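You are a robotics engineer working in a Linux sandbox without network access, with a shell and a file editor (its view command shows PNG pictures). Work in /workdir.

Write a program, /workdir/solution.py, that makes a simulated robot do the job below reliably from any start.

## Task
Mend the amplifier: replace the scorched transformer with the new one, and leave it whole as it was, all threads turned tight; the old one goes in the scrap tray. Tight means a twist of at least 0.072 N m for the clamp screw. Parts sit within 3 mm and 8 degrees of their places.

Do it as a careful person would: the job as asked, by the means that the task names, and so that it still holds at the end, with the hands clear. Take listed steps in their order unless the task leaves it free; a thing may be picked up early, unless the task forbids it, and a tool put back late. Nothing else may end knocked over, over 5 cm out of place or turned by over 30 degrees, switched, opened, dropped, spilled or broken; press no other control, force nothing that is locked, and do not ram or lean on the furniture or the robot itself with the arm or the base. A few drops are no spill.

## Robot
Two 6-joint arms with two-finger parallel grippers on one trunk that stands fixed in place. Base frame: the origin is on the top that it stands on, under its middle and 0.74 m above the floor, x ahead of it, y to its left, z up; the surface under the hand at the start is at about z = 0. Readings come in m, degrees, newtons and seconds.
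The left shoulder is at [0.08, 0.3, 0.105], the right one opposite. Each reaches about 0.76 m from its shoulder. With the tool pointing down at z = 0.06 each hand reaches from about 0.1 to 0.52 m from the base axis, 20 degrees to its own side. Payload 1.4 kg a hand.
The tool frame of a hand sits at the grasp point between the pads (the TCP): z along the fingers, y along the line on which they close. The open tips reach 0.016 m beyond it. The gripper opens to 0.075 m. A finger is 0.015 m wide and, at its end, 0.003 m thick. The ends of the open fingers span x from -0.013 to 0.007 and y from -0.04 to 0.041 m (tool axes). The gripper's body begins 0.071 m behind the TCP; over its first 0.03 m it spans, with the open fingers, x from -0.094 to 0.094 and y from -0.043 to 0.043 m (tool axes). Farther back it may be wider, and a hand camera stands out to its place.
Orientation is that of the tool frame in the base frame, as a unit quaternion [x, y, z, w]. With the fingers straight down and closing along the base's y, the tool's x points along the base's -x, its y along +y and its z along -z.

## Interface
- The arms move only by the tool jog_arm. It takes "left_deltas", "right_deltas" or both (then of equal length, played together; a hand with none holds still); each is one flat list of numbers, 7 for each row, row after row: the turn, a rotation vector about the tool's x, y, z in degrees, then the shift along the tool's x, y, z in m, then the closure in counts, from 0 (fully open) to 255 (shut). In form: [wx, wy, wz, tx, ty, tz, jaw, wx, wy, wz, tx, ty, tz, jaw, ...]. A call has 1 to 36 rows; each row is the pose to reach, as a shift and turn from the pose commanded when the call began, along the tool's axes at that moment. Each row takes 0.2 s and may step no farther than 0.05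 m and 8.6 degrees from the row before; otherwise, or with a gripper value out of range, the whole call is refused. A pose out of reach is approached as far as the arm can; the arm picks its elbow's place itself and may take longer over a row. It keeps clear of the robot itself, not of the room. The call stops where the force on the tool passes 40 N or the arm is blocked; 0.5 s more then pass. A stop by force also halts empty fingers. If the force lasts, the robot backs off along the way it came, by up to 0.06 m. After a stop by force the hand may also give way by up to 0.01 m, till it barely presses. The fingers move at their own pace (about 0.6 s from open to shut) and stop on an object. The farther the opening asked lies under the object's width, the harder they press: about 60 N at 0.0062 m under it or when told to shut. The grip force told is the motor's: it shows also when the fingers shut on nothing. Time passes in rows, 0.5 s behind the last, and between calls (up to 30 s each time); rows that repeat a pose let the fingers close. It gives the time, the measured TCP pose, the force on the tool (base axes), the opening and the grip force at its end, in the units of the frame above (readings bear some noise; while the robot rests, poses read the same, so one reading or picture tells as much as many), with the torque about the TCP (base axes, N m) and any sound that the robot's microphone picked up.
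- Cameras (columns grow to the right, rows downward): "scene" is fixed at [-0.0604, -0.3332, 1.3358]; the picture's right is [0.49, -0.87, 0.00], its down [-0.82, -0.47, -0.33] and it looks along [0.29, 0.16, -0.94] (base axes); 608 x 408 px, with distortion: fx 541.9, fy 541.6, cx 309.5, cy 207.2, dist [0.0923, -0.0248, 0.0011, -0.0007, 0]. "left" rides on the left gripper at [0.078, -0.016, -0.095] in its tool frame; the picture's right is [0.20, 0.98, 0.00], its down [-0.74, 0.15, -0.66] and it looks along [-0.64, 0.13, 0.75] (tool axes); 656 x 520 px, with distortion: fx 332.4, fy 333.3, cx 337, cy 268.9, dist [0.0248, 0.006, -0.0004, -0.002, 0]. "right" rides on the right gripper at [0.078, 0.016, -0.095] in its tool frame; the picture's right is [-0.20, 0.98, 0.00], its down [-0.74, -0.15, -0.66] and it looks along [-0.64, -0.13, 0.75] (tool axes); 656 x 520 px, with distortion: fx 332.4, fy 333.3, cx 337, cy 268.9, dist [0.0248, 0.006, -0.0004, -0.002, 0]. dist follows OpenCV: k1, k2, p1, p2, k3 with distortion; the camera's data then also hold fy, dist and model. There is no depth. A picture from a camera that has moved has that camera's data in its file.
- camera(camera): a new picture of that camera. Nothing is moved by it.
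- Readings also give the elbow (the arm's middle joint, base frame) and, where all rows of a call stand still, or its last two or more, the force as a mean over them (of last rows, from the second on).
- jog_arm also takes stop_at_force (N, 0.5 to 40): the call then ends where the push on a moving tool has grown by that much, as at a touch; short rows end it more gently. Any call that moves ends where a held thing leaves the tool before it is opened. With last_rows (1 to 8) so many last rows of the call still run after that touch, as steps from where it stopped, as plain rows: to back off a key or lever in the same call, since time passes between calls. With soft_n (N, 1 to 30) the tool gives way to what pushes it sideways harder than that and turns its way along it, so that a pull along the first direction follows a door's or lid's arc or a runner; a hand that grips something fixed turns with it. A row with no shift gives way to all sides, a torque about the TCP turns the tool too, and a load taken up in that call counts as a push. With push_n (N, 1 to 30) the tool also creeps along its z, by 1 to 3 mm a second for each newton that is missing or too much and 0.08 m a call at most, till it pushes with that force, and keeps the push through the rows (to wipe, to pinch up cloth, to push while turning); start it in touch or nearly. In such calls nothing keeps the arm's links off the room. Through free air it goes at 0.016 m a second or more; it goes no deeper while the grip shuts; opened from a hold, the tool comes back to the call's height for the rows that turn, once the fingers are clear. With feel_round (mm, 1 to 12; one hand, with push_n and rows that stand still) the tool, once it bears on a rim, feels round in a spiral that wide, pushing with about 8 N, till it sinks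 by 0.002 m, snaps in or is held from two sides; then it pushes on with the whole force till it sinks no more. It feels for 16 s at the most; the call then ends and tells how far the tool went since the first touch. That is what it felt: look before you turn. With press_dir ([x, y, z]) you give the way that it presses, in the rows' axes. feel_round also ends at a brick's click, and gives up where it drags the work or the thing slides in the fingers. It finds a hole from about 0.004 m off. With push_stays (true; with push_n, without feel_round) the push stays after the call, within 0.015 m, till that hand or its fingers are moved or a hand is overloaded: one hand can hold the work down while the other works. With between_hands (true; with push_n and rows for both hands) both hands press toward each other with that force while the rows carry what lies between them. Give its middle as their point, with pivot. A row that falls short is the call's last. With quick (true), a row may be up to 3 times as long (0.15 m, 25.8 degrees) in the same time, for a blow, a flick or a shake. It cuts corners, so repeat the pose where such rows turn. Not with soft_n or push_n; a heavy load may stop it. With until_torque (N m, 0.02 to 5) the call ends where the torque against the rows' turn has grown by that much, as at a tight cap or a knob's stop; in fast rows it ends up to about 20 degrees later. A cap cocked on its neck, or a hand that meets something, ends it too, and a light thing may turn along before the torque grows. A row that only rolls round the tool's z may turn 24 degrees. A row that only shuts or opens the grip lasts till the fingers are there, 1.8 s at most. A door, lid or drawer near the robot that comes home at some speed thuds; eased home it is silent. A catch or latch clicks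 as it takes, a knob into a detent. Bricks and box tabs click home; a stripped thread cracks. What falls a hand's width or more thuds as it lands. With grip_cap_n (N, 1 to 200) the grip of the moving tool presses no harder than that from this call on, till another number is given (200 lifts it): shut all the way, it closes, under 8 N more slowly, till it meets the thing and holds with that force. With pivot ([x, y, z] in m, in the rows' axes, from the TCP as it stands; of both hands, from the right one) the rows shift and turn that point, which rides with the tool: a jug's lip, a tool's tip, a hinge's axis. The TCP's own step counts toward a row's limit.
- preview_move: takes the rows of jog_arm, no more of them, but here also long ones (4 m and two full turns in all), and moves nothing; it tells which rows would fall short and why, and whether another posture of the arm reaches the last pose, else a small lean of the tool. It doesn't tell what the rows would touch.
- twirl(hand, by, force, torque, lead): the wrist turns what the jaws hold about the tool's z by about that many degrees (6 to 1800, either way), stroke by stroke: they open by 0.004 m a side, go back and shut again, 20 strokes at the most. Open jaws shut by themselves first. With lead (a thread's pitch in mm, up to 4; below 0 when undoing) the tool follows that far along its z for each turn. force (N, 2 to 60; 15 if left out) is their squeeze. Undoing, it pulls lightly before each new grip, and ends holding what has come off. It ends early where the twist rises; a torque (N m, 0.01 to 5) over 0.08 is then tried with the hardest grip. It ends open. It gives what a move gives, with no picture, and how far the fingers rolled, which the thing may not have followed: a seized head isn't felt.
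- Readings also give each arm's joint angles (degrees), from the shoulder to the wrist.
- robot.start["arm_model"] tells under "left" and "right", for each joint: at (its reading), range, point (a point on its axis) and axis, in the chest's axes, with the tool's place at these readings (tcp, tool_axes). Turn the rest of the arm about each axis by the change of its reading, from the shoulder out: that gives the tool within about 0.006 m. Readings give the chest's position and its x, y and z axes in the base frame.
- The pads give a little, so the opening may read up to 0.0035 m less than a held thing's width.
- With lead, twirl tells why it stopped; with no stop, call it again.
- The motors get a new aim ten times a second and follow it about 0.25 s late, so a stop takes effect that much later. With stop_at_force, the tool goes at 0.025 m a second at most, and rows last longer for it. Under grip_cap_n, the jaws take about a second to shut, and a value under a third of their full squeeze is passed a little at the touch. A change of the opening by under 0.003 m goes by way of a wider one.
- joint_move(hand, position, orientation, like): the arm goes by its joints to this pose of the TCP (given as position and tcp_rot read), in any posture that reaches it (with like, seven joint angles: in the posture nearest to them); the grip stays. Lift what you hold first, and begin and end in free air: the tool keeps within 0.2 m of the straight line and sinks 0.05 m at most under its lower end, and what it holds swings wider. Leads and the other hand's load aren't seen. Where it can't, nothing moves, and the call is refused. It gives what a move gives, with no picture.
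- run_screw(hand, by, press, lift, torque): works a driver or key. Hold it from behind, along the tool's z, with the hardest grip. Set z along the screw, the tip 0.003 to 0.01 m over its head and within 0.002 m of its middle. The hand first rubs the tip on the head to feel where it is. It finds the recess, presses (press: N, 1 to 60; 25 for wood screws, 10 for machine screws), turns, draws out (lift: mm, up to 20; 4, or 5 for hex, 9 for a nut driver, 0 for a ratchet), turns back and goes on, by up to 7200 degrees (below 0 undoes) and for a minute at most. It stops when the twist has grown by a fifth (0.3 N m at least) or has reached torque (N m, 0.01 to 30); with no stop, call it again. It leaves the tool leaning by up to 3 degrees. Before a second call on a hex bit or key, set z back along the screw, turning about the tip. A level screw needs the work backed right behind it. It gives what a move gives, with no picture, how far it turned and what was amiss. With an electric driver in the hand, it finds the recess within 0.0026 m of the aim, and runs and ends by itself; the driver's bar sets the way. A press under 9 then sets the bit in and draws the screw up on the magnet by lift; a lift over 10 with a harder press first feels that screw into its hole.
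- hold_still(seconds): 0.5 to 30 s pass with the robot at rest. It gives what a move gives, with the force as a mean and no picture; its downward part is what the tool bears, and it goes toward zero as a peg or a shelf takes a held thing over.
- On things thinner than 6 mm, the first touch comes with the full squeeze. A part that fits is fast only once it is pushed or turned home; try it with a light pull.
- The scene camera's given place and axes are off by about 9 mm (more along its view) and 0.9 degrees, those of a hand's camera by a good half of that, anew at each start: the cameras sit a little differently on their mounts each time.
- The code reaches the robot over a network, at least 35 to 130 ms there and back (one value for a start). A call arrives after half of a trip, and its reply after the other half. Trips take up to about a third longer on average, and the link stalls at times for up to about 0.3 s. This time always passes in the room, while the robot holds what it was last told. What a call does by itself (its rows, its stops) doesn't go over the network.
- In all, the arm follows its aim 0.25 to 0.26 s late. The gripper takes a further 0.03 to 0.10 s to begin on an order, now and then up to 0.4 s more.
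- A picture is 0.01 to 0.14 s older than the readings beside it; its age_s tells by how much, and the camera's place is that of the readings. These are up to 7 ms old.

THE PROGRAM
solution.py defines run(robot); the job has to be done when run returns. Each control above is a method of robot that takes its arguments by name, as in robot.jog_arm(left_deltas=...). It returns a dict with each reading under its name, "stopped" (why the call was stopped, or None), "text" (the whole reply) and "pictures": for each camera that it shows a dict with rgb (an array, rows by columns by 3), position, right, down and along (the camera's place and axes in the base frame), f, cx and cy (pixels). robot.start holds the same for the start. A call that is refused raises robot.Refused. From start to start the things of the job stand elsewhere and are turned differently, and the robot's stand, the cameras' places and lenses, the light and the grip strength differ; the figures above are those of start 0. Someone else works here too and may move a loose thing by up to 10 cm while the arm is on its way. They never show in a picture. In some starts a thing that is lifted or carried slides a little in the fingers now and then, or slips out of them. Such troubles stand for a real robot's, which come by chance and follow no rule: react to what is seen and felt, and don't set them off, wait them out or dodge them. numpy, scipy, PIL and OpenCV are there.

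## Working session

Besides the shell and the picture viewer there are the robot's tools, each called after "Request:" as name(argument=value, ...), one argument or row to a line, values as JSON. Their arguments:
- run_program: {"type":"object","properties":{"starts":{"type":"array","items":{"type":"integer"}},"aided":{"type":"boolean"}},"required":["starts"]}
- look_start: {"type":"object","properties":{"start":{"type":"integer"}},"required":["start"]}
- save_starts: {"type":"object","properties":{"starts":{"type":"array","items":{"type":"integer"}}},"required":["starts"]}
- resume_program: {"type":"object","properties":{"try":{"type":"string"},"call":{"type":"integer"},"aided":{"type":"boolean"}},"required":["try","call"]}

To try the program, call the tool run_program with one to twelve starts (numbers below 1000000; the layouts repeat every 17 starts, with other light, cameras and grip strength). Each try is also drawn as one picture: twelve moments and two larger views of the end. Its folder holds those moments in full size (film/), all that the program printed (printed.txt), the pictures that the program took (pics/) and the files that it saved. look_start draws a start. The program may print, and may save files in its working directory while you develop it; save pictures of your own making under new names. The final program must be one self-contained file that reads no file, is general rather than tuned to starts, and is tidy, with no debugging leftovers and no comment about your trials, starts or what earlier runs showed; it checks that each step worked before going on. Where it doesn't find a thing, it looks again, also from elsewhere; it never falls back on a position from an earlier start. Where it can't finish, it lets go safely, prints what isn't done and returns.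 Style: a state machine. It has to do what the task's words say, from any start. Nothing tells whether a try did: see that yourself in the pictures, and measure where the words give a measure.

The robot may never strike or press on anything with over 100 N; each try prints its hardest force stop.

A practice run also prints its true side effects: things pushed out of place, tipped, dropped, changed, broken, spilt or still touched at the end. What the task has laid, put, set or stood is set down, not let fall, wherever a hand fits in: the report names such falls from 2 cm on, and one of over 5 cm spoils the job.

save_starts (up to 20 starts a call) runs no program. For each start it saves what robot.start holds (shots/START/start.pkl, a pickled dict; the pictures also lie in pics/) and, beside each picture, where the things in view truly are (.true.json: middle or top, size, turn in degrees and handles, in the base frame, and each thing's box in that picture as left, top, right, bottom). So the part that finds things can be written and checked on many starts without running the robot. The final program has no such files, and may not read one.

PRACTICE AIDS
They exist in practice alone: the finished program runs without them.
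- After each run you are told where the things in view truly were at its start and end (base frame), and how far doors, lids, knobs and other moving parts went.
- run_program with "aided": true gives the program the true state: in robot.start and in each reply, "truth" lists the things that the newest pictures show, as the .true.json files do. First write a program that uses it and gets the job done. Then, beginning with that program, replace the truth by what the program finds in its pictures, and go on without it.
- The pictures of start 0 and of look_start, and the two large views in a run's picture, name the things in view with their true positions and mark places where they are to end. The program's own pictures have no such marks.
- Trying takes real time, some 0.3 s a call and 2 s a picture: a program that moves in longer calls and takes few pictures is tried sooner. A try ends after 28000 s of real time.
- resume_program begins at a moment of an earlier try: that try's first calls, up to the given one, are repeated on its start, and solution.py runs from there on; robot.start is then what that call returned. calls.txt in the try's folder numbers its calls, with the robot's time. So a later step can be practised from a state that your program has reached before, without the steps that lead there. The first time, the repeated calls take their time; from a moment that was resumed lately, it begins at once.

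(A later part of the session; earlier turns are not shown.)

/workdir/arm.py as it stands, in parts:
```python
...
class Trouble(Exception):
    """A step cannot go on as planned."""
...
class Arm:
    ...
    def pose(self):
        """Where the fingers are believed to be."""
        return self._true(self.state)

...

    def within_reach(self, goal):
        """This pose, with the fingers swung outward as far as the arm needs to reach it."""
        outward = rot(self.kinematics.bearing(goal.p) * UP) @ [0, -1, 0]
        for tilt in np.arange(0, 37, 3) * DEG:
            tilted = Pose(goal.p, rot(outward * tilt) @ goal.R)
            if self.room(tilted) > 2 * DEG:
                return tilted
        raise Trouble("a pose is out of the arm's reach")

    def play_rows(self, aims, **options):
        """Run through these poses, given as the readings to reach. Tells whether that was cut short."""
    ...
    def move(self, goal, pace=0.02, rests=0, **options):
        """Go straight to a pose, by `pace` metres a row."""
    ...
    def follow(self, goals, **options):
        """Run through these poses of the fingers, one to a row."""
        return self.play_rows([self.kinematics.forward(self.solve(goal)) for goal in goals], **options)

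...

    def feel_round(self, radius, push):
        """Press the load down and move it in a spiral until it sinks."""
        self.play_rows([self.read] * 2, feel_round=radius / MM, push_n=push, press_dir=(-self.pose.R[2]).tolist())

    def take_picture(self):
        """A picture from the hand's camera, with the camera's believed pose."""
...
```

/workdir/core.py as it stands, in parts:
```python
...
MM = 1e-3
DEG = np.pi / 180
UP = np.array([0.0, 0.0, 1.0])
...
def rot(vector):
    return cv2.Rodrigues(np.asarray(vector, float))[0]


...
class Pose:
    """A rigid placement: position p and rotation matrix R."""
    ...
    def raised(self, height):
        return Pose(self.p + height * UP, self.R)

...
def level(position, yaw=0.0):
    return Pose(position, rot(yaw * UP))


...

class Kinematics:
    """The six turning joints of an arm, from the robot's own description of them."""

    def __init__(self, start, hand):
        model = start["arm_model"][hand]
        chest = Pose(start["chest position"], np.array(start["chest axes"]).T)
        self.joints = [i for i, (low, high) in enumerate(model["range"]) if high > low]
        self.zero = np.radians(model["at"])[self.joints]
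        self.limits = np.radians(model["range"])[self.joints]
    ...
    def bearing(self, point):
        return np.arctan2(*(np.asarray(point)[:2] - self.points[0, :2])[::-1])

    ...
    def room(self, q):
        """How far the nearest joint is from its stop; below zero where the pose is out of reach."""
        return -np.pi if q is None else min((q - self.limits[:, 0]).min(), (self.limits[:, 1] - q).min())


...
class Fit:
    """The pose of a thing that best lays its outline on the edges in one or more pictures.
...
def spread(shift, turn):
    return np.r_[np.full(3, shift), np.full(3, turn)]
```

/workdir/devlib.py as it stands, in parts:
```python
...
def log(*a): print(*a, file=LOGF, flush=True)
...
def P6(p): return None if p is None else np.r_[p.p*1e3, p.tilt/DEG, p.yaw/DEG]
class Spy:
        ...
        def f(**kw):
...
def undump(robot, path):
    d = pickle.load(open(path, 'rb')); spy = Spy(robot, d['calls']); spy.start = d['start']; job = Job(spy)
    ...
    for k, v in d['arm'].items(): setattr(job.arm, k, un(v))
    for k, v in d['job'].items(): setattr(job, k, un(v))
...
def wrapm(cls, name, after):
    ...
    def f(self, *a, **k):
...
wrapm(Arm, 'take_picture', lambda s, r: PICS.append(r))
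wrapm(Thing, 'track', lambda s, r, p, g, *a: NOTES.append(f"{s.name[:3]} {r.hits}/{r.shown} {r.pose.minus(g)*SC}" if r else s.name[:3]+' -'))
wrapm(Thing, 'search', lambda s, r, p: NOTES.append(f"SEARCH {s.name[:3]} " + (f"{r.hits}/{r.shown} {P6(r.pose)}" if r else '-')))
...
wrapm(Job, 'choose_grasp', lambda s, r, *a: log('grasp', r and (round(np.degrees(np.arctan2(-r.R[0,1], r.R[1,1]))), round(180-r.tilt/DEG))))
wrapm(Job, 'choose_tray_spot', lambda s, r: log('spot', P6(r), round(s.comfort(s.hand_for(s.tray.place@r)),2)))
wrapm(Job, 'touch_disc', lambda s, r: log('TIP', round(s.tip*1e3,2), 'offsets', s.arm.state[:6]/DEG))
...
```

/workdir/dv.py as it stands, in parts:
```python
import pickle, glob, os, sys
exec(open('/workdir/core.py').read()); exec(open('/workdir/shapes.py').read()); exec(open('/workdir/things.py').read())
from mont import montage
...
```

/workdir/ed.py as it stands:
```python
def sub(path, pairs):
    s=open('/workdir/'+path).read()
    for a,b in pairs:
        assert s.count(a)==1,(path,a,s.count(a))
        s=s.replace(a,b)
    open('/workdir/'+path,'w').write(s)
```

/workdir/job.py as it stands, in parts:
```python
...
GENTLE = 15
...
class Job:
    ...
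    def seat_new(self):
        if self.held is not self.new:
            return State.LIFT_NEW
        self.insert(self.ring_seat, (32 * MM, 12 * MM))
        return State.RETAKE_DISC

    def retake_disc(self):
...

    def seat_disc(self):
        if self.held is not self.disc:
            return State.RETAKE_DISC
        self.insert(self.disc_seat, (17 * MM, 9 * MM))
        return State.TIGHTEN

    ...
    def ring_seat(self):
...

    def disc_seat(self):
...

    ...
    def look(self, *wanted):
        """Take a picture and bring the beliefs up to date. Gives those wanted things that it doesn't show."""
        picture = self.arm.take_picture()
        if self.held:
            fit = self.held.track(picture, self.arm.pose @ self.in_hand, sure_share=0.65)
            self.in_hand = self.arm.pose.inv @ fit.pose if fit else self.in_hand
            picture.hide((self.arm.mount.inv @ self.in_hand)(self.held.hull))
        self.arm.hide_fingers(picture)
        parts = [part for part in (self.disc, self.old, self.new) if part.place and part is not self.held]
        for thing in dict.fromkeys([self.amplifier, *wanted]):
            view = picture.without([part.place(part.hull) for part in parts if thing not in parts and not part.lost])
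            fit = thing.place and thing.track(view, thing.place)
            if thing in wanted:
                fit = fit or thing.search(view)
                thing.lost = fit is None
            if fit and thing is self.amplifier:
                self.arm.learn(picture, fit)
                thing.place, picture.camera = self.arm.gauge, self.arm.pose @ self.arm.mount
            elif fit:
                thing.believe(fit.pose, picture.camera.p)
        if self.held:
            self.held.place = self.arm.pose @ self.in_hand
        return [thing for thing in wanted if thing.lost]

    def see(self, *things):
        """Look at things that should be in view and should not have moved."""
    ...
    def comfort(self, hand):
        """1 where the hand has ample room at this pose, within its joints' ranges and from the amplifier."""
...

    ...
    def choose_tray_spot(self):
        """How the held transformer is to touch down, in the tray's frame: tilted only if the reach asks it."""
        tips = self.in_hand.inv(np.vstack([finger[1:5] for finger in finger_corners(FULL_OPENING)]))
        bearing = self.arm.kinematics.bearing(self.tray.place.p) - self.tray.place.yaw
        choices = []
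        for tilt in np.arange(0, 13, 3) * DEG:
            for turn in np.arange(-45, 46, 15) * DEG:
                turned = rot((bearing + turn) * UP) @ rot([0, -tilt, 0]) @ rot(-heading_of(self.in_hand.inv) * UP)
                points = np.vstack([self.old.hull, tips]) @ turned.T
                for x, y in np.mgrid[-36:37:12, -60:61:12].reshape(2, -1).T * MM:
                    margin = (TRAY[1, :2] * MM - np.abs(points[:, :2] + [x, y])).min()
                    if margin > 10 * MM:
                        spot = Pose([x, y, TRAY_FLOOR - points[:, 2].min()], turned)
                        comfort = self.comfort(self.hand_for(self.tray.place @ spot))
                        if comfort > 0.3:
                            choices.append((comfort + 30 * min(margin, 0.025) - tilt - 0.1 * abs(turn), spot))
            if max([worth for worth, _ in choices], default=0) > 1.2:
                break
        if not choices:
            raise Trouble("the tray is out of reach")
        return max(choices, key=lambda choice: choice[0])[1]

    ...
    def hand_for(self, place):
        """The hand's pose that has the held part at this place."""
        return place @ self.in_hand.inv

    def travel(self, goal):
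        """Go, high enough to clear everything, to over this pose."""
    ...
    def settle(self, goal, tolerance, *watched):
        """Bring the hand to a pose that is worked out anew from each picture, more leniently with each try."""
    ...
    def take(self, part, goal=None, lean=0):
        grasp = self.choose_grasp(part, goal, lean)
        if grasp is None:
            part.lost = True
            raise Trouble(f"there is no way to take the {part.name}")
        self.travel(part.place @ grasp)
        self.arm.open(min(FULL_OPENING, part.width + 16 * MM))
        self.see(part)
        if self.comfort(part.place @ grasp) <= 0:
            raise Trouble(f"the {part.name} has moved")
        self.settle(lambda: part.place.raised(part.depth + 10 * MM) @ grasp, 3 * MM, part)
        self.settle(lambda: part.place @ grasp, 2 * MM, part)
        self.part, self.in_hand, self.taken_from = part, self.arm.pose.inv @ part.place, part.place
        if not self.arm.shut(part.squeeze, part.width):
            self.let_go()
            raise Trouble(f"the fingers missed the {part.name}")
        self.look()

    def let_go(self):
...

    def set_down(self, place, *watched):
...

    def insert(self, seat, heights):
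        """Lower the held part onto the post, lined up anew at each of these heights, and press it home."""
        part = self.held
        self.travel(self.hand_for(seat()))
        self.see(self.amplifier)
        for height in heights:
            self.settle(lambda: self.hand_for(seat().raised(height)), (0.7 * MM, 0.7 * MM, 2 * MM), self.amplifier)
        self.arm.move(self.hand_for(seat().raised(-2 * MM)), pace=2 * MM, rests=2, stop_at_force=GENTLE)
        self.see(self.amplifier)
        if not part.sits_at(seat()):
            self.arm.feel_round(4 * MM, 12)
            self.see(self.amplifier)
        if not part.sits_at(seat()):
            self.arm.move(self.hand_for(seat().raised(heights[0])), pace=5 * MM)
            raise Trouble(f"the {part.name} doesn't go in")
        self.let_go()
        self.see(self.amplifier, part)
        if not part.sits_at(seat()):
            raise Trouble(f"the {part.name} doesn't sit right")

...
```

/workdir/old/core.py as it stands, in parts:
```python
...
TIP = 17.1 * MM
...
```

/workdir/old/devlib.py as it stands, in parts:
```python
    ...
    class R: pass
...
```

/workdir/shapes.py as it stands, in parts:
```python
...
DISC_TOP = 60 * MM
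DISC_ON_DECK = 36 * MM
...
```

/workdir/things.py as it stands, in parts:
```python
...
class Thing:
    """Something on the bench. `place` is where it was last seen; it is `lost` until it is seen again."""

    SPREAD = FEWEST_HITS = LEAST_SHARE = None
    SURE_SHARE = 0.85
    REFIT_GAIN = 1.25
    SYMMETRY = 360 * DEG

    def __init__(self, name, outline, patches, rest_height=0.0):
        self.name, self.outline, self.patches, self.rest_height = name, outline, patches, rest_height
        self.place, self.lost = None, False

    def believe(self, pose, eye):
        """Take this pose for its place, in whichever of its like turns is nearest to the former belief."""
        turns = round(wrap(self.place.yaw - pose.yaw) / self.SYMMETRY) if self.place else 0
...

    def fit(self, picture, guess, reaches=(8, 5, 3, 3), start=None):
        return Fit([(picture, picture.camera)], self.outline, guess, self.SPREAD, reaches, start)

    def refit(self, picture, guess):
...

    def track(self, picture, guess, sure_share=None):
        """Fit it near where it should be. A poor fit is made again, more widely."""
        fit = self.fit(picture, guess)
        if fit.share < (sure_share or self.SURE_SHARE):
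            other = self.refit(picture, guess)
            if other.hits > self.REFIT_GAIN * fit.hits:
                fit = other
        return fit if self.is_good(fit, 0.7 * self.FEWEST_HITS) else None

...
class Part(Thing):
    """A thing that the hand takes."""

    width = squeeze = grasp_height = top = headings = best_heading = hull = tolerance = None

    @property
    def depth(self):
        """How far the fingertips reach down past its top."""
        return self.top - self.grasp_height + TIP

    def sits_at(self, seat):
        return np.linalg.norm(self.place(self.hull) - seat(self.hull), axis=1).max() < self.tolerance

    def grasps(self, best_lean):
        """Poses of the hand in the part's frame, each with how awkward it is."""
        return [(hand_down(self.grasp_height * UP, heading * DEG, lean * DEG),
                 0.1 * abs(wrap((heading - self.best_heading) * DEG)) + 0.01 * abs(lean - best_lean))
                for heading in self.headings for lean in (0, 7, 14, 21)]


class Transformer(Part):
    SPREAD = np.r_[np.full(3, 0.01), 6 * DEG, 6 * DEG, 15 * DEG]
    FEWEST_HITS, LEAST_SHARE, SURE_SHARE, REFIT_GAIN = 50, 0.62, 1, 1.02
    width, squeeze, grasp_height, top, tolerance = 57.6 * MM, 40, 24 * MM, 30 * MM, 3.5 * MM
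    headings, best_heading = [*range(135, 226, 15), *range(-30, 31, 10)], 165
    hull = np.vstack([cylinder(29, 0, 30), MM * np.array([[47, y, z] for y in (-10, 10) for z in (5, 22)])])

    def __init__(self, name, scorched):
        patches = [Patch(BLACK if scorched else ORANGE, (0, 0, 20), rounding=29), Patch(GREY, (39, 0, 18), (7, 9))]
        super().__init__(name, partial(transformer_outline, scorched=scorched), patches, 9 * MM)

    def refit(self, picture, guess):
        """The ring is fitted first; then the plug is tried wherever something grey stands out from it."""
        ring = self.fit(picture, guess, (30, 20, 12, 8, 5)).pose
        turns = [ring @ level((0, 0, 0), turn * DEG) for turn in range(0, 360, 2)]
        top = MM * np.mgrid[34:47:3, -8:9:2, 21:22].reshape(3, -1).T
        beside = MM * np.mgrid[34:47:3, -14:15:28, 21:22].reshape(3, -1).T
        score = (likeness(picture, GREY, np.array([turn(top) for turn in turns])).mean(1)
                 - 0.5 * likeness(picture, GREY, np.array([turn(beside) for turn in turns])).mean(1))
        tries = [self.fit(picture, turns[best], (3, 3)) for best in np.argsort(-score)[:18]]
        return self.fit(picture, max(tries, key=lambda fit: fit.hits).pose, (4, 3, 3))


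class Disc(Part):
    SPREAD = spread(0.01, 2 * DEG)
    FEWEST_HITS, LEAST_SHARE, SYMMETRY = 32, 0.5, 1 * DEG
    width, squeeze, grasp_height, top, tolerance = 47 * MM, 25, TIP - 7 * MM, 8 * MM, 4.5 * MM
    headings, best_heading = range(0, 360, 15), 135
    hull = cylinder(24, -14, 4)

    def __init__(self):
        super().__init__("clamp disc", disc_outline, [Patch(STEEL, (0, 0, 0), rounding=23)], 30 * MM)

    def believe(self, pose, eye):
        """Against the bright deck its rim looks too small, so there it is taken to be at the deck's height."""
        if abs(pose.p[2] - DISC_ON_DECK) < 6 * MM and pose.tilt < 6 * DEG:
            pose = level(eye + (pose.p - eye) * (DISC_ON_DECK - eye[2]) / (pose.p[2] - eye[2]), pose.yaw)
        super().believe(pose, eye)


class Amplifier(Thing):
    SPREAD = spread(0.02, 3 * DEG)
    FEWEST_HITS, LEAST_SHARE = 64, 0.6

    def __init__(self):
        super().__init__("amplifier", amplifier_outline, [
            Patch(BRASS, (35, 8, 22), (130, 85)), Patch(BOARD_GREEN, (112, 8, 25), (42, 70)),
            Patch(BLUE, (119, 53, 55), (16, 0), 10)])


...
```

```bash
cd /workdir && python3 - <<'E'
from ed import sub
sub('things.py',[
("""    SURE_SHARE = 0.85
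    REFIT_GAIN = 1.25
""","""    NEARNESS = 1
    SURE_SHARE = 0.85
    REFIT_GAIN = 1.25
"""),
("""    def fit(self, picture, guess, reaches=(8, 5, 3, 3), start=None):
        return Fit([(picture, picture.camera)], self.outline, guess, self.SPREAD, reaches, start)
""","""    def fit(self, picture, guess, reaches=(8, 5, 3, 3), nearness=1):
        return Fit([(picture, picture.camera)], self.outline, guess, self.SPREAD * nearness, reaches)
"""),
("""    def track(self, picture, guess, sure_share=None):
        \"\"\"Fit it near where it should be. A poor fit is made again, more widely.\"\"\"
        fit = self.fit(picture, guess)
        if fit.share < (sure_share or self.SURE_SHARE):
""","""    def track(self, picture, guess, sure_share):
        \"\"\"Fit it near where it should be. A fit of less than the sure share is made again, more widely.\"\"\"
        fit = self.fit(picture, guess, nearness=self.NEARNESS)
        if fit.share < sure_share:
"""),
("""    width = squeeze = grasp_height = top = headings = best_heading = hull = tolerance = None
""","""    width = squeeze = grasp_height = grasp_slack = top = headings = best_heading = hull = circling = None
"""),
("""        return np.linalg.norm(self.place(self.hull) - seat(self.hull), axis=1).max() < self.tolerance
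""","""        miss = seat.inv @ self.place
        turn = miss.yaw - self.SYMMETRY * round(miss.yaw / self.SYMMETRY)
        return np.linalg.norm(miss.p) < 3 * MM and max(miss.tilt, abs(turn)) < 5 * DEG
"""),
("""    width, squeeze, grasp_height, top, tolerance = 57.6 * MM, 40, 24 * MM, 30 * MM, 3.5 * MM
""","""    width, top, squeeze, circling = 57.6 * MM, 30 * MM, 40, 1 * MM
    grasp_height, grasp_slack = 24 * MM, 2 * MM
"""),
("""    width, squeeze, grasp_height, top, tolerance = 47 * MM, 25, TIP - 7 * MM, 8 * MM, 4.5 * MM
""","""    width, top, squeeze, circling = 47 * MM, 8 * MM, 25, 2 * MM
    grasp_height, grasp_slack = TIP - 6.2 * MM, (2 * MM, 2 * MM, 1.2 * MM)
"""),
("""    SPREAD = spread(0.02, 3 * DEG)
""","""    SPREAD, NEARNESS = spread(0.02, 3 * DEG), 0.15
"""),
])
sub('arm.py',[
("""    def within_reach(self, goal):
        \"\"\"This pose, with the fingers swung outward as far as the arm needs to reach it.\"\"\"
        outward = rot(self.kinematics.bearing(goal.p) * UP) @ [0, -1, 0]
        for tilt in np.arange(0, 37, 3) * DEG:
            tilted = Pose(goal.p, rot(outward * tilt) @ goal.R)
            if self.room(tilted) > 2 * DEG:
""","""    def within_reach(self, goal, pivot=(0, 0, 0)):
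        \"\"\"This pose, with the fingers swung outward about a point of the hand as far as the arm's reach asks.\"\"\"
        outward = rot(self.kinematics.bearing(goal.p) * UP) @ [0, -1, 0]
        for tilt in np.arange(37) * DEG:
            tilted = Pose(goal(pivot), rot(outward * tilt) @ goal.R) @ Pose(pivot).inv
            if self.room(tilted) > 3 * DEG:
"""),
("""    def feel_round(self, radius, push):
        \"\"\"Press the load down and move it in a spiral until it sinks.\"\"\"
        self.play_rows([self.read] * 2, feel_round=radius / MM, push_n=push, press_dir=(-self.pose.R[2]).tolist())

""",""),
])
sub('job.py',[
("self.insert(self.ring_seat, (32 * MM, 12 * MM))","self.insert(self.ring_seat, [(30 * MM, 17 * MM), (12 * MM, -2 * MM)])"),
("self.insert(self.disc_seat, (17 * MM, 9 * MM))","self.insert(self.disc_seat, [(9.5 * MM, -2 * MM)])"),
("""            fit = thing.place and thing.track(view, thing.place)
""","""            fit = thing.place and thing.track(view, thing.place, thing.SURE_SHARE if thing in wanted else 0)
"""),
("comfort = self.comfort(self.hand_for(self.tray.place @ spot))","comfort = self.comfort(self.tray.place @ spot @ self.in_hand.inv)"),
("""        \"\"\"The hand's pose that has the held part at this place.\"\"\"
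        return place @ self.in_hand.inv
""","""        \"\"\"The hand's pose that has the held part at this place, tipped about its foot if the reach asks it.\"\"\"
        foot = self.in_hand(self.part.hull[:, 2].min() * UP)
        return self.arm.within_reach(place @ self.in_hand.inv, foot)
"""),
("self.settle(lambda: part.place @ grasp, 2 * MM, part)","self.settle(lambda: part.place @ grasp, part.grasp_slack, part)"),
("""    def insert(self, seat, heights):
        \"\"\"Lower the held part onto the post, lined up anew at each of these heights, and press it home.\"\"\"
        part = self.held
        self.travel(self.hand_for(seat()))
        self.see(self.amplifier)
        for height in heights:
            self.settle(lambda: self.hand_for(seat().raised(height)), (0.7 * MM, 0.7 * MM, 2 * MM), self.amplifier)
        self.arm.move(self.hand_for(seat().raised(-2 * MM)), pace=2 * MM, rests=2, stop_at_force=GENTLE)
        self.see(self.amplifier)
        if not part.sits_at(seat()):
            self.arm.feel_round(4 * MM, 12)
            self.see(self.amplifier)
        if not part.sits_at(seat()):
            self.arm.move(self.hand_for(seat().raised(heights[0])), pace=5 * MM)
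            raise Trouble(f"the {part.name} doesn't go in")
        self.let_go()
""","""    def insert(self, seat, stages):
        \"\"\"Lower the held part onto its seat in stages, each from one height to another and lined up anew.

        On the way down it circles a little, so that it finds its way in while it still presses lightly.
        \"\"\"
        part = self.held
        self.travel(self.hand_for(seat()))
        self.see(self.amplifier)
        for start, end in stages:
            self.settle(lambda: self.hand_for(seat().raised(start)), (0.7 * MM, 0.7 * MM, 2 * MM), self.amplifier)
            way = helix(part.circling, start - 2 * MM, end)
            self.arm.follow([self.hand_for(seat() @ Pose(point)) for point in way], stop_at_force=GENTLE)
            self.see(self.amplifier)
            if part.place.p[2] > seat().p[2] + max(end, 0) + 4 * MM:
                self.arm.move(self.hand_for(seat().raised(stages[0][0] + 5 * MM)), pace=5 * MM)
                if self.comfort(seat() @ self.in_hand.inv) < 0.3:
                    self.set_down(lambda: self.taken_from)
                raise Trouble(f"the {part.name} doesn't go in")
        self.let_go()
"""),
])
sub('core.py',[
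("""class Kinematics:""","""def helix(radius, top, bottom):
    \"\"\"Points that wind three times round the vertical on their way down, and begin and end on it.\"\"\"
    step = np.arange(1, 29)
    radii = radius * np.clip(np.minimum(step, 26 - step) / 2, 0, 1)
    return np.c_[radii * np.cos(step * np.pi / 4), radii * np.sin(step * np.pi / 4), np.linspace(top, bottom, 28)]


class Kinematics:""")])
sub('devlib.py',[("wrapm(Thing, 'track', lambda s, r, p, g, *a:","wrapm(Thing, 'track', lambda s, r, p, g, *a:"),
("round(s.comfort(s.hand_for(s.tray.place@r)),2)","round(s.comfort(s.tray.place@r@s.in_hand.inv),2)")])
E
grep "== " runs/024_start33/log.txt runs/024_start25/log.txt | grep -E "RETAKE|SEAT_DISC"
cat > exp.py <<'E'
def run(robot):
    job = undump(robot, '/workdir/runs/024_start33/job_%s.pkl' % CALL); arm = job.arm
    job.retake_disc()
    job.travel(job.hand_for(job.disc_seat())); job.see(job.amplifier)
    for k in range(24):
        rho = (1.5, 2.2, 3)[k % 3] * MM
        a = (k // 3) * 135 * DEG
        ring = np.array([.3, .3])
        off = np.array([ring[0] + 1.7 * np.cos(a), ring[1] + 1.7 * np.sin(a), 0]) * MM
        seat = lambda: job.disc_seat() @ Pose(off)
        try:
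            job.settle(lambda: job.hand_for(seat().raised(9.5 * MM)), (0.7 * MM, 0.7 * MM, 2 * MM), job.amplifier)
        except Trouble: pass
        pre = P6(job.amplifier.place.inv @ job.disc.place)
        st = arm.follow([job.hand_for(seat() @ Pose(p)) for p in helix(rho, 7.5 * MM, -2 * MM)], stop_at_force=15)
        job.see(job.amplifier)
        post = P6(job.amplifier.place.inv @ job.disc.place)
        t = [t for t in job.robot.truth if t['name'] == 'clamp disc'][0]
        log('TRIAL rho', rho / MM, 'aim', round(a / DEG) % 360, 'miss', pre[:2] - ring, round(np.hypot(*(pre[:2] - ring)), 1), 'post', post[:2] - ring, post[2:4], 'true', t['centre'][2], t['tilt'], st, job.in_hand.p * 1e3, round(180 - job.in_hand.tilt / DEG, 1))
        if post[2] < 64 and 180 - job.in_hand.tilt / DEG > 3:
            job.let_go(); job.see(job.amplifier, job.disc); log('   released', job.disc.sits_at(job.disc_seat()), P6(job.amplifier.place.inv @ job.disc.place)); job.take(job.disc, job.disc_seat())
        arm.move(job.hand_for(job.disc_seat().raised(16 * MM)), pace=5 * MM); job.see(job.amplifier)
E
```

```text
runs/024_start33/log.txt:== RETAKE_DISC call 195 17:57:32
runs/024_start33/log.txt:== SEAT_DISC call 205 17:57:54
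runs/024_start25/log.txt:== RETAKE_DISC call 175 17:56:09
runs/024_start25/log.txt:== SEAT_DISC call 186 17:56:36
```

```bash
cd /workdir && sed -i 's/% CALL/% 195/' exp.py && sh mk
```

```text
(no output)
```

Request:
resume_program(
  try="024_start33",
  call=195,
  aided=true,
)

```text
start 33: the program crashed; ended at 350 s after 66 calls; force stops 0; side effects: none; picture: runs/026_start33/film.png
truly, at the start (base frame, m): amplifier chassis middle [0.256, -0.128, 0.031], turned -113.0 degrees; new transformer middle [0.395, -0.398, 0.024], turned 143.0 degrees; clamp disc middle [0.262, -0.093, 0.053], turned -113.0 degrees; clamp screw middle [0.262, -0.093, 0.052], turned -113.0 degrees; scorched transformer middle [0.259, -0.102, 0.037], turned -113.0 degrees; scrap top [0.334, 0.155, 0.004], turned -86.0 degrees; yellow test lead middle [0.32, 0.32, 0.003]; red test lead middle [0.319, 0.43, 0.003]; scrap tray middle [0.334, 0.155, 0.015], turned -86.0 degrees; spares board middle [0.297, -0.417, 0.011], turned -96.0 degrees; leaflet middle [0.566, -0.158, 0.133], turned -89.0 degrees; yellow plug middle [0.196, 0.293, 0.007], turned -90.0 degrees; yellow plug middle [0.196, 0.347, 0.007], turned -90.0 degrees; cross screwdriver middle [0.291, -0.479, 0.024], turned -6.0 degrees; red plug middle [0.206, 0.457, 0.007], turned -90.0 degrees; blue test lead middle [0.319, -0.61, 0.003]
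truly, at the end (base frame, m): amplifier chassis middle [0.256, -0.128, 0.031], turned -113.0 degrees; new transformer middle [0.259, -0.102, 0.037], turned -114.0 degrees; clamp disc middle [0.263, -0.094, 0.053], turned -114.0 degrees; clamp screw middle [0.263, -0.093, 0.056], turned 34.0 degrees; scorched transformer middle [0.306, 0.157, 0.019], turned -107.0 degrees; scrap top [0.334, 0.155, 0.004], turned -86.0 degrees; red test lead middle [0.319, 0.43, 0.003]; yellow test lead middle [0.32, 0.32, 0.003]; red plug middle [0.206, 0.403, 0.007], turned -90.0 degrees; yellow plug middle [0.196, 0.347, 0.007], turned -90.0 degrees; yellow plug middle [0.196, 0.293, 0.007], turned -90.0 degrees; scrap tray middle [0.334, 0.155, 0.015], turned -86.0 degrees; yellow polishing cloth middle [0.519, 0.61, 0.017], its own corners [[0.501, 0.616, 0.001], [0.475, 0.54, 0.001], [0.579, 0.601, 0.001], [0.61, 0.663, 0.001]], 22% lying open; leaflet middle [0.566, -0.158, 0.133], turned -89.0 degrees; spares board middle [0.297, -0.417, 0.011], turned -96.0 degrees; cross screwdriver middle [0.291, -0.479, 0.024], turned -6.0 degrees
Traceback (most recent call last):
  File "solution.py", line 1398, in run
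    job.let_go(); job.see(job.amplifier, job.disc); log('   released', job.disc.sits_at(job.disc_seat()), P6(job.amplifier.place.inv @ job.disc.place)); job.take(job.disc, job.disc_seat())
                                                                                                                                                         ~~~~~~~~^^^^^^^^^^^^^^^^^^^^^^^^^^^
  File "solution.py", line 1178, in take
    raise Trouble(f"the fingers missed the {part.name}")
<run_path>.Trouble: the fingers missed the clamp disc
```

```bash
cd /workdir && grep -E "TRIAL|released" runs/026_start33/log.txt | sed 's/  */ /g; s/\[ /[/g; s/ \]/]/g'; cat runs/026_start33/printed.txt | tail
```

```text
TRIAL rho 1.5 aim 0 miss [1.3 0.2] 1.3 post [-0.1 -1.1] [64.5 3.4] true 0.058 5 False [-0.2 -0.5 9.4] 1.8
TRIAL rho 2.2 aim 0 miss [1.8 -0.2] 1.8 post [2.7 1.] [65.7 1.4] true 0.059 1 True [0.1 -0.4 8.7] 2.4
TRIAL rho 3.0 aim 0 miss [1.3 -0.7] 1.5 post [-0.1 -0.8] [61.5 0.9] true 0.055 1 False [0.4 -0.3 8.4] 2.4
TRIAL rho 1.5 aim 135 miss [-0.8 1.4] 1.6 post [-0.2 -0.3] [64.9 5.1] true 0.058 6 False [0.4 -0.5 8.2] 4.6
TRIAL rho 2.2 aim 135 miss [-1.8 1.4] 2.3 post [0.3 0.1] [61.2 0.7] true 0.055 1 False [0.1 -0.7 8.8] 8.9
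 released True [0.7 0.9 58.9 0.3 -0.2]
  File "<frozen runpy>", line 203, in _run_module_as_main
  File "<frozen runpy>", line 88, in _run_code
  File "solution.py", line 1398, in run
    job.let_go(); job.see(job.amplifier, job.disc); log('   released', job.disc.sits_at(job.disc_seat()), P6(job.amplifier.place.inv @ job.disc.place)); job.take(job.disc, job.disc_seat())
                                                                                                                                                         ~~~~~~~~^^^^^^^^^^^^^^^^^^^^^^^^^^^
  File "solution.py", line 1178, in take
    raise Trouble(f"the fingers missed the {part.name}")
<run_path>.Trouble: the fingers missed the clamp disc
```

```bash
cd /workdir && cat runs/026_start33/log.txt | sed "s/{'stop_at_force': 15}/s15/; s/  */ /g; s/\[ /[/g; s/ \]/]/g" | cut -c1-230
```

```text
 196 t273 rows 1 {'seconds': 0.5} F [0.3 -0. -1.1] Tz 0.02 w 69.4 0.0 
== RETAKE_DISC call 196 18:54:55
grasp (135, 0)
 197 t275 rows 8 F [-2. -3.2 -1.3] Tz -0.03 w 69.4 0.1 
 198 t276 rows 1 F [1.9 2. 0.8] Tz 0.01 w 63.6 0.0 
 L199 tip [-60.3 -44.4 85.2] amp 123/136 [0.3 0.9 0.4 0.2 -0. 0.] | cla 60/64 [1.1 0.7 -2.3 -0.1 -1. 0.] TRUE [247. -19. 29.] 0 -114.0
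 200 t278 rows 5 s15 F [-1.5 -0.9 0.3] Tz -0.02 w 63.6 0.0 
 L201 tip [-62. -44. 55.4] amp 102/119 [-0.3 -0.1 -0.2 0.1 0. -0.1] | cla 56/64 [0.9 0.2 -1.4 0.3 -0.4 0.] TRUE [247. -19. 29.] 0 -114.0
 202 t280 rows 5 s15 F [-1.2 -0.2 1.7] Tz -0.01 w 63.6 0.1 
 L203 tip [-62. -43.6 31.2] amp 55/65 [-0.2 0.2 0.1 0.1 0. 0.1] | cla 54/64 [0.6 0.1 -0.9 0.3 -0.5 0.] TRUE [247. -19. 29.] 0 -114.0
 204 t281 rows 2 s15 F [-0.5 0.1 0.2] Tz 0.02 w 63.6 0.1 
 L205 tip [-61.8 -43.6 29.3] amp 52/63 [-0.1 0.1 -0.3 0. 0.1 0.1] | cla 56/64 [-0.4 0.2 -0.1 -0.6 -0.9 -0.] TRUE [247. -19. 29.] 0 -114.0
 206 t283 rows 1 {'grip_cap_n': 25} F [-0.8 -1. -0.1] Tz -0.01 w 47.0 26.8 
 L207 tip [-62. -43.6 28.1] cla 51/64 [1.1 -1.1 0.5 0.4 -0.8 0.] | amp 52/63 [-0.3 0.1 0.1 0.1 0.1 0.] HELD in [-0.4 -0.7 9.9] at [-61.9 -42.8 35.2 0.7 -0.2] TRUE [247. -19. 29.] 0 -114.0
 208 t285 rows 5 F [1. -0.8 -1.9] Tz 0.0 w 47.0 26.4 
 209 t286 rows 4 F [-0.8 -0.1 -1.] Tz 0.03 w 47.0 26.8 
 210 t288 rows 7 F [2.3 1.9 0.6] Tz -0.01 w 47.0 27.0 
 L211 tip [-0.8 0. 92.7] cla 60/64 [-0.6 0. 0.3 -0.2 -0.8 -0.] | amp 228/248 [0.1 0.6 -0.1 0.1 -0.1 0.1] HELD in [0.1 -0.5 9.7] at [-0.5 0.3 100.1 1.1 -0.4] TRUE [262. -93. 94.] 0 -114.0
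 212 t290 rows 5 s15 F [-0.8 1. -0.9] Tz -0.02 w 47.0 26.5 
 L213 tip [2.8 -0.2 62.5] cla 60/64 [0.1 -0. -0.3 0. -0.4 -0.] | amp 181/199 [0.2 -0.6 0.1 -0.1 -0.1 -0.1] HELD in [0. -0.6 9.9] at [3.1 0.3 69.7 0.6 0.3] TRUE [261. -96. 64.] 1 -113.0
 214 t292 rows 2 s15 F [-1. 0.8 0.1] Tz -0.03 w 47.0 26.3 
 L215 tip [1.3 -0.1 62.8] cla 60/64 [-0. -0. 0. 0. 0. -0.] | amp 181/195 [-0.1 -0.1 -0.1 -0.1 -0. 0.1] HELD in [0. -0.6 9.9] at [1.6 0.5 69.9 0.1 0.1] TRUE [262. -95. 64.] 2 -113.0
 216 t298 rows 28 s15 F [2.3 1.6 14.] Tz -0.03 w 47.0 26.7 
 L217 tip [-0. -1.5 56.8] cla 63/64 [0.2 0.1 0.5 -1. 3.5 0.] | amp 174/190 [0.2 -0.6 -1.1 -0.1 0. 0.1] HELD in [-0.2 -0.5 9.4] at [0.2 -0.8 64.5 3.4 -0.2] TRUE [261. -93. 58.] 5 -114.0
TRIAL rho 1.5 aim 0 miss [1.3 0.2] 1.3 post [-0.1 -1.1] [64.5 3.4] true 0.058 5 False [-0.2 -0.5 9.4] 1.8
 218 t299 rows 3 F [2.8 1.7 0.7] Tz 0.03 w 47.0 26.3 
 L219 tip [0.6 -0.3 61.4] cla 63/64 [-0.4 -0. 0.5 -0.2 0.6 -0.] | amp 143/163 [0.2 0.9 1. 0.2 -0.1 -0.1] HELD in [0.2 -0.4 8.8] at [1.1 -0.3 69.6 1.3 0.1] TRUE [261. -94. 63.] 2 -113.0
 220 t300 rows 2 s15 F [-1.1 -0.3 -1.2] Tz -0.03 w 47.0 26.9 
 L221 tip [1.4 0.3 61.] cla 61/64 [-0.1 -0. 0.1 -0.1 0.1 -0.] | amp 144/163 [-0.4 -0. -0. 0.1 -0. -0.] HELD in [0.3 -0.4 8.7] at [2.1 0.1 69.3 0.3 0.] TRUE [262. -95. 62.] 1 -114.0
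 222 t306 rows 28 s15 F [-1.3 -2.5 -0.6] Tz 0.05 w 47.0 26.0 stopped in row 24 (right hand): the force on the tool changed by as mu
 L223 tip [2.3 1.4 57.4] cla 62/64 [0.2 0.1 0. -0.4 -0.4 -0.] | amp 143/163 [-0.2 0.3 -0.2 -0. -0. 0.] HELD in [0.1 -0.4 8.7] at [3. 1.3 65.7 1.4 0.1] TRUE [262. -97. 59.] 1 -113.0
TRIAL rho 2.2 aim 0 miss [1.8 -0.2] 1.8 post [2.7 1.] [65.7 1.4] true 0.059 1 True [0.1 -0.4 8.7] 2.4
 224 t307 rows 3 F [-1.4 -1.5 -0.6] Tz 0.01 w 47.0 26.3 
 L225 tip [-1.2 0.9 66.5] cla 62/64 [0.1 0. -0.1 -0. -0. -0.] | amp 170/190 [0.3 -0.1 0.2 0. -0. -0.1] HELD in [0. -0.4 8.8] at [-0.6 1. 74.8 0.1 0.1] TRUE [263. -93. 68.] 1 -113.0
 226 t308 rows 2 s15 F [1. 1.8 0.2] Tz 0.0 w 47.0 26.9 
 L227 tip [2.7 0.1 61.8] cla 61/64 [-0.2 -0. 0.2 -0.1 0.2 -0.] | amp 146/165 [0.2 -0.3 -0.1 -0. -0. -0.] HELD in [0.2 -0.3 8.5] at [3.4 0.1 70.3 0.6 -0.2] TRUE [261. -96. 64.] 2 -114.0
 228 t309 rows 2 s15 F [1.2 0.7 -0.4] Tz 0.02 w 47.0 26.8 
 L229 tip [0. -0.2 60.7] cla 61/64 [-0. -0. 0. 0.1 0. 0.] | amp 144/161 [-0.2 0.5 0.1 0.1 -0. 0.1] HELD in [0.2 -0.3 8.5] at [0.8 -0.3 69.2 0.2 0.1] TRUE [262. -94. 62.] 1 -113.0
 230 t310 rows 2 s15 F [2. 1.5 -0.4] Tz 0.0 w 47.0 26.8 
 L231 tip [0.9 -0.4 61.] cla 62/64 [0.1 -0. -0.1 0.1 -0.1 -0.] | amp 144/162 [0.1 0. -0. 0. -0. -0.1] HELD in [0.2 -0.4 8.6] at [1.6 -0.4 69.4 0.3 0.2] TRUE [261. -94. 63.] 1 -113.0
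 232 t317 rows 28 s15 F [-1.5 0.3 4.5] Tz 0.02 w 47.0 26.8 
 L233 tip [-0.7 -0.3 52.8] cla 60/64 [-0.2 -0. 0.2 0. -0. 0.] | amp 136/155 [0.4 -1.2 -0.5 -0.2 -0.1 -0.1] HELD in [0.4 -0.3 8.4] at [0.2 -0.5 61.5 0.9 -0.1] TRUE [262. -93. 55.] 1 -114.0
TRIAL rho 3.0 aim 0 miss [1.3 -0.7] 1.5 post [-0.1 -0.8] [61.5 0.9] true 0.055 1 False [0.4 -0.3 8.4] 2.4
 234 t318 rows 3 F [-0.9 0.9 -1.4] Tz -0.02 w 47.0 26.4 
 L235 tip [1.5 0.1 62.9] cla 62/64 [0. -0.1 -0.5 0.5 -1.4 0.] | amp 148/164 [0.9 -0.2 0.6 0. -0.1 -0.2] HELD in [0.3 -0.4 8.9] at [2.2 -0. 71. 0.8 0.] TRUE [262. -95. 64.] 0 -114.0
 236 t319 rows 2 s15 F [-1.5 -1.2 -2.1] Tz 0.0 w 47.0 26.5 
 L237 tip [-0.4 2.1 62.7] cla 61/64 [0.1 0.1 -0.2 0.1 -0.2 0.] | amp 171/189 [-0.3 0.8 -0.5 0. 0. 0.] HELD in [0.2 -0.4 9.1] at [0.2 2.1 70.7 0.7 0.1] TRUE [264. -94. 64.] 1 -114.0
 238 t320 rows 2 s15 F [-2.2 -1.6 -1.] Tz 0.01 w 47.0 26.7 
 L239 tip [-1.1 1.7 61.4] cla 61/64 [-0.1 -0. 0.1 0.1 0.1 -0.] | amp 170/189 [-0.1 -0. 0.2 0. -0. -0.] HELD in [0.3 -0.4 9.] at [-0.5 1.7 69.5 0.3 -0.] TRUE [264. -93. 63.] 1 -114.0
 240 t327 rows 28 s15 F [1.8 0.6 12.8] Tz -0.01 w 47.0 26.9 
 L241 tip [-0.7 -0.1 56.] cla 59/64 [-0.1 -0.2 0.8 2.7 -4.7 -0.] | amp 169/187 [-0.1 -0. -0.7 -0.2 0. 0.] HELD in [0.4 -0.5 8.2] at [0.1 0. 64.9 5.1 -0.] TRUE [263. -93. 58.] 6 -114.0
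TRIAL rho 1.5 aim 135 miss [-0.8 1.4] 1.6 post [-0.2 -0.3] [64.9 5.1] true 0.058 6 False [0.4 -0.5 8.2] 4.6
 242 t328 rows 3 F [-4.2 -1.9 -2.] Tz 0.06 w 47.0 26.7 
 L243 tip [-3.3 1.2 60.8] cla 61/64 [0.2 -0.1 -0.4 1. -3. 0.] | amp 175/191 [-0.7 -0.3 0.3 0.1 0.2 -0.1] HELD in [0.3 -0.6 8.5] at [-3.1 1.8 69.3 3.8 -0.2] TRUE [265. -91. 63.] 5 -114.0
 244 t329 rows 3 s15 F [-1.9 -0.6 -0.4] Tz -0.02 w 47.0 26.3 
 L245 tip [-1.3 0.6 60.9] cla 60/64 [0.2 -0. -0.3 0.3 -0.7 0.] | amp 184/201 [0.4 -0.3 0.1 0. 0. 0.1] HELD in [0.1 -0.7 8.8] at [-1.5 1.7 69.1 0.9 0.1] TRUE [264. -92. 63.] 1 -114.0
 246 t336 rows 28 s15 F [-1.2 -0.1 4.9] Tz 0.03 w 47.0 26.6 
 L247 tip [0.9 -1. 53.] cla 58/64 [-0. 0. -0. 0.4 -0.2 -0.] | amp 171/186 [-0.3 0.1 -0.5 -0.1 0. 0.] HELD in [0.1 -0.7 8.8] at [0.6 0.4 61.2 0.7 -0.2] TRUE [262. -94. 55.] 1 -114.0
TRIAL rho 2.2 aim 135 miss [-1.8 1.4] 2.3 post [0.3 0.1] [61.2 0.7] true 0.055 1 False [0.1 -0.7 8.8] 8.9
 248 t337 rows 1 F [1. 1.5 3.1] Tz 0.06 w 58.9 0.0 
 249 t338 rows 3 F [-0.3 1.7 0.7] Tz 0.01 w 58.9 0.0 
 L250 tip [0. -0. 78.8] amp 250/277 [0.1 0.4 0.3 0.1 -0.1 -0.] | cla 62/64 [0.4 -0.3 -2.3 -0.4 -0.2 -0.] TRUE [263. -94. 53.] 0 -114.0
 released True [0.7 0.9 58.9 0.3 -0.2]
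grasp (135, 0)
 251 t340 rows 1 F [0.1 -0.8 -0.4] Tz 0.02 w 58.9 0.2 
 252 t342 rows 6 F [2.3 1.8 1.3] Tz -0.01 w 58.9 0.0 
 253 t342 rows 1 F [0.3 0.4 0.3] Tz -0.03 w 63.0 0.1 
 L254 tip [0.8 1.3 86.3] amp 228/249 [0.5 0.1 -0.2 -0. -0. -0.1] | cla 60/64 [0.2 0.1 -0.1 -0.1 -0.1 -0.] TRUE [263. -94. 53.] 0 -114.0
 255 t344 rows 3 s15 F [2. 1.7 1.2] Tz 0.02 w 63.0 0.0 
 L256 tip [1.5 1.1 77.4] amp 203/218 [-0. 0.1 0.2 0.1 -0. -0.] | cla 59/64 [-0.3 -0.1 0.5 -0.1 -0. -0.] TRUE [263. -94. 53.] 0 -114.0
 257 t346 rows 5 s15 F [-0.1 -0.6 0.1] Tz 0.01 w 63.0 0.0 
 L258 tip [0.5 0.1 52.6] amp 172/190 [-0.2 0.3 0. -0. -0.1 -0.] | cla 62/64 [-0.4 0.1 0.3 -0.3 -1.1 -0.] TRUE [263. -94. 53.] 0 -114.0
 259 t347 rows 1 {'grip_cap_n': 25} F [0.7 0.1 0.6] Tz -0.05 w 57.5 21.0 
 260 t348 rows 1 F [-0.6 -0.3 -0.1] Tz 0.0 w 59.5 0.0 
 261 t350 rows 3 F [-0.1 0.9 -1.6] Tz -0.02 w 59.5 0.0 
```

```bash
cd /workdir && python3 - <<'E'
from ed import sub
sub('things.py',[
("""    width, top, squeeze, circling = 47 * MM, 8 * MM, 25, 2 * MM
    grasp_height, grasp_slack = TIP - 6.2 * MM, (2 * MM, 2 * MM, 1.2 * MM)
""","""    width, top, squeeze, circling = 47 * MM, 8 * MM, 50, 2 * MM
    grasp_height, grasp_slack = TIP - 5.7 * MM, (2 * MM, 2 * MM, 1 * MM)
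"""),
("""        \"\"\"Against the bright deck its rim looks too small, so there it is taken to be at the deck's height.\"\"\"
        if abs(pose.p[2] - DISC_ON_DECK) < 6 * MM and pose.tilt < 6 * DEG:
            pose = level(eye + (pose.p - eye) * (DISC_ON_DECK - eye[2]) / (pose.p[2] - eye[2]), pose.yaw)
""","""        \"\"\"Its rim tends to look too small, so near a height at which it rests it is taken to be at that height.\"\"\"
        for height, below, above in ((DISC_ON_DECK, 6 * MM, 6 * MM), (DISC_TOP, 3 * MM, 1 * MM)):
            if -below < pose.p[2] - height < above and pose.tilt < 4 * DEG:
                pose = level(eye + (pose.p - eye) * (height - eye[2]) / (pose.p[2] - eye[2]), pose.yaw)
""")])
E
cat > exp.py <<'E'
def run(robot):
    job = undump(robot, '/workdir/runs/024_start33/job_195.pkl'); arm = job.arm
    job.retake_disc()
    job.travel(job.hand_for(job.disc_seat())); job.see(job.amplifier)
    last = []
    wrapm(Arm, 'take_picture', lambda s, r: last.append(r))
    for k in range(36):
        rho = (0, 2, 3)[k % 3] * MM
        a = (k // 3) * 150 * DEG
        ring = np.array([.3, .3])
        off = np.array([ring[0] + 1.4 * np.cos(a), ring[1] + 1.4 * np.sin(a), 0]) * MM
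        seat = lambda: job.disc_seat() @ Pose(off)
        try:
            job.settle(lambda: job.hand_for(seat().raised(9 * MM)), (0.7 * MM, 0.7 * MM, 2 * MM), job.amplifier)
        except Trouble: pass
        p = last[-1]; f = Fit([(p, p.camera)], job.new.outline, job.ring_seat(), np.r_[.005, .005, .0002, .2 * DEG, .2 * DEG, 3 * DEG], (5, 3, 3))
        ring = P6(job.amplifier.place.inv @ f.pose)[:2]
        pre = P6(job.amplifier.place.inv @ job.disc.place)
        st = arm.follow([job.hand_for(seat() @ Pose(p)) for p in helix(rho, 6.5 * MM, 1.5 * MM)][::1 if rho else 4], stop_at_force=15)
        job.see(job.amplifier)
        post = P6(job.amplifier.place.inv @ job.disc.place)
        t = [t for t in job.robot.truth if t['name'] == 'clamp disc'][0]
        log('TRIAL rho', rho / MM, 'ring', ring, 'miss', pre[:2] - ring, round(np.hypot(*(pre[:2] - ring)), 1), 'post', post[:2] - ring, post[2:4], 'true', t['centre'][2], t['tilt'], st, job.in_hand.p * 1e3, round(180 - job.in_hand.tilt / DEG, 1), job.robot.last['right_ft_force'][2])
        if post[2] < 64 and 180 - job.in_hand.tilt / DEG > 4:
            job.let_go(); job.see(job.amplifier, job.disc); log('   released', job.disc.sits_at(job.disc_seat()), P6(job.amplifier.place.inv @ job.disc.place)); job.take(job.disc, job.disc_seat())
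        arm.move(job.hand_for(job.disc_seat().raised(16 * MM)), pace=5 * MM)
E
sh mk
```

```text
(no output)
```

Request:
resume_program(
  try="024_start33",
  call=195,
  aided=true,
)

```text
start 33: the program crashed; ended at 292 s after 20 calls; force stops 0; side effects: ps disc is still touched; picture: runs/027_start33/film.png
truly, at the start (base frame, m): amplifier chassis middle [0.256, -0.128, 0.031], turned -113.0 degrees; new transformer middle [0.395, -0.398, 0.024], turned 143.0 degrees; clamp disc middle [0.262, -0.093, 0.053], turned -113.0 degrees; clamp screw middle [0.262, -0.093, 0.052], turned -113.0 degrees; scorched transformer middle [0.259, -0.102, 0.037], turned -113.0 degrees; scrap top [0.334, 0.155, 0.004], turned -86.0 degrees; yellow test lead middle [0.32, 0.32, 0.003]; red test lead middle [0.319, 0.43, 0.003]; scrap tray middle [0.334, 0.155, 0.015], turned -86.0 degrees; spares board middle [0.297, -0.417, 0.011], turned -96.0 degrees; leaflet middle [0.566, -0.158, 0.133], turned -89.0 degrees; yellow plug middle [0.196, 0.293, 0.007], turned -90.0 degrees; yellow plug middle [0.196, 0.347, 0.007], turned -90.0 degrees; cross screwdriver middle [0.291, -0.479, 0.024], turned -6.0 degrees; red plug middle [0.206, 0.457, 0.007], turned -90.0 degrees; blue test lead middle [0.319, -0.61, 0.003]
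truly, at the end (base frame, m): amplifier chassis middle [0.256, -0.129, 0.031], turned -113.0 degrees; new transformer middle [0.258, -0.102, 0.037], turned -114.0 degrees; clamp disc middle [0.261, -0.096, 0.059], turned -113.0 degrees; clamp screw middle [0.261, -0.095, 0.058], turned 55.0 degrees; scorched transformer middle [0.306, 0.157, 0.019], turned -107.0 degrees; scrap top [0.334, 0.155, 0.004], turned -86.0 degrees; red test lead middle [0.319, 0.43, 0.003]; yellow test lead middle [0.32, 0.32, 0.003]; red plug middle [0.206, 0.403, 0.007], turned -90.0 degrees; yellow plug middle [0.196, 0.347, 0.007], turned -90.0 degrees; yellow plug middle [0.196, 0.293, 0.007], turned -90.0 degrees; scrap tray middle [0.334, 0.155, 0.015], turned -86.0 degrees; yellow polishing cloth middle [0.519, 0.61, 0.017], its own corners [[0.501, 0.616, 0.001], [0.475, 0.54, 0.001], [0.579, 0.601, 0.001], [0.61, 0.663, 0.001]], 22% lying open; leaflet middle [0.566, -0.158, 0.133], turned -89.0 degrees; spares board middle [0.297, -0.417, 0.011], turned -96.0 degrees; cross screwdriver middle [0.291, -0.479, 0.024], turned -6.0 degrees
Traceback (most recent call last):
  File "solution.py", line 1401, in run
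    log('TRIAL rho', rho / MM, 'ring', ring, 'miss', pre[:2] - ring, round(np.hypot(*(pre[:2] - ring)), 1), 'post', post[:2] - ring, post[2:4], 'true', t['centre'][2], t['tilt'], st, job.in_hand.p * 1e3, round(180 - job.in_hand.tilt / DEG, 1), job.robot.last['right_ft_force'][2])
                                                                                                                                                                                                                                                    ~~~~~~~~~~~~~~^^^^^^^^^^^^^^^^^^
KeyError: 'right_ft_force'
```

```bash
cd /workdir; grep -E "TRIAL|released" runs/027_start33/log.txt | sed 's/  */ /g; s/\[ /[/g; s/ \]/]/g' | sort -s -k3,3; cat runs/027_start33/printed.txt | tail -3
```

```text
    log('TRIAL rho', rho / MM, 'ring', ring, 'miss', pre[:2] - ring, round(np.hypot(*(pre[:2] - ring)), 1), 'post', post[:2] - ring, post[2:4], 'true', t['centre'][2], t['tilt'], st, job.in_hand.p * 1e3, round(180 - job.in_hand.tilt / DEG, 1), job.robot.last['right_ft_force'][2])
                                                                                                                                                                                                                                                    ~~~~~~~~~~~~~~^^^^^^^^^^^^^^^^^^
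KeyError: 'right_ft_force'
```

```bash
cd /workdir && sed -i "s/, job.robot.last\['right_ft_force'\]\[2\])/)/" exp.py && sh mk
```

```text
(no output)
```

Request:
resume_program(
  try="024_start33",
  call=195,
  aided=true,
)

```text
start 33: the program crashed; ended at 287 s after 13 calls; force stops 0; side effects: none; picture: runs/028_start33/film.png
truly, at the start (base frame, m): amplifier chassis middle [0.256, -0.128, 0.031], turned -113.0 degrees; new transformer middle [0.395, -0.398, 0.024], turned 143.0 degrees; clamp disc middle [0.262, -0.093, 0.053], turned -113.0 degrees; clamp screw middle [0.262, -0.093, 0.052], turned -113.0 degrees; scorched transformer middle [0.259, -0.102, 0.037], turned -113.0 degrees; scrap top [0.334, 0.155, 0.004], turned -86.0 degrees; yellow test lead middle [0.32, 0.32, 0.003]; red test lead middle [0.319, 0.43, 0.003]; scrap tray middle [0.334, 0.155, 0.015], turned -86.0 degrees; spares board middle [0.297, -0.417, 0.011], turned -96.0 degrees; leaflet middle [0.566, -0.158, 0.133], turned -89.0 degrees; yellow plug middle [0.196, 0.293, 0.007], turned -90.0 degrees; yellow plug middle [0.196, 0.347, 0.007], turned -90.0 degrees; cross screwdriver middle [0.291, -0.479, 0.024], turned -6.0 degrees; red plug middle [0.206, 0.457, 0.007], turned -90.0 degrees; blue test lead middle [0.319, -0.61, 0.003]
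truly, at the end (base frame, m): amplifier chassis middle [0.256, -0.129, 0.031], turned -113.0 degrees; new transformer middle [0.258, -0.102, 0.037], turned -114.0 degrees; clamp disc middle [0.252, -0.024, 0.029], turned -114.0 degrees; clamp screw middle [0.293, -0.064, 0.025], turned -106.0 degrees; scorched transformer middle [0.306, 0.157, 0.019], turned -107.0 degrees; scrap top [0.334, 0.155, 0.004], turned -86.0 degrees; red test lead middle [0.319, 0.43, 0.003]; yellow test lead middle [0.32, 0.32, 0.003]; red plug middle [0.206, 0.403, 0.007], turned -90.0 degrees; yellow plug middle [0.196, 0.347, 0.007], turned -90.0 degrees; scrap tray middle [0.334, 0.155, 0.015], turned -86.0 degrees; yellow plug middle [0.196, 0.293, 0.007], turned -90.0 degrees; yellow polishing cloth middle [0.519, 0.61, 0.017], its own corners [[0.501, 0.616, 0.001], [0.475, 0.54, 0.001], [0.579, 0.601, 0.001], [0.61, 0.663, 0.001]], 22% lying open; leaflet middle [0.566, -0.158, 0.133], turned -89.0 degrees; spares board middle [0.297, -0.417, 0.011], turned -96.0 degrees; folded blue t-shirt middle [0.189, 0.788, 0.029], turned -89.0 degrees
Traceback (most recent call last):
  File "solution.py", line 1382, in run
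    job.travel(job.hand_for(job.disc_seat())); job.see(job.amplifier)
    ~~~~~~~~~~^^^^^^^^^^^^^^^^^^^^^^^^^^^^^^^
  File "solution.py", line 1151, in travel
    self.arm.move(self.arm.within_reach(here.raised(CLEAR_HEIGHT - lowest)))
    ~~~~~~~~~~~~~^^^^^^^^^^^^^^^^^^^^^^^^^^^^^^^^^^^^^^^^^^^^^^^^^^^^^^^^^^^
  File "solution.py", line 760, in move
    self.play_rows([self.read.nudged(step * share) for share in shares], **options)
    ~~~~~~~~~~~~~~^^^^^^^^^^^^^^^^^^^^^^^^^^^^^^^^^^^^^^^^^^^^^^^^^^^^^^^^^^^^^^^^^
  File "solution.py", line 748, in play_rows
    raise Trouble("the load has slipped out of the fingers")
<run_path>.Trouble: the load has slipped out of the fingers
```

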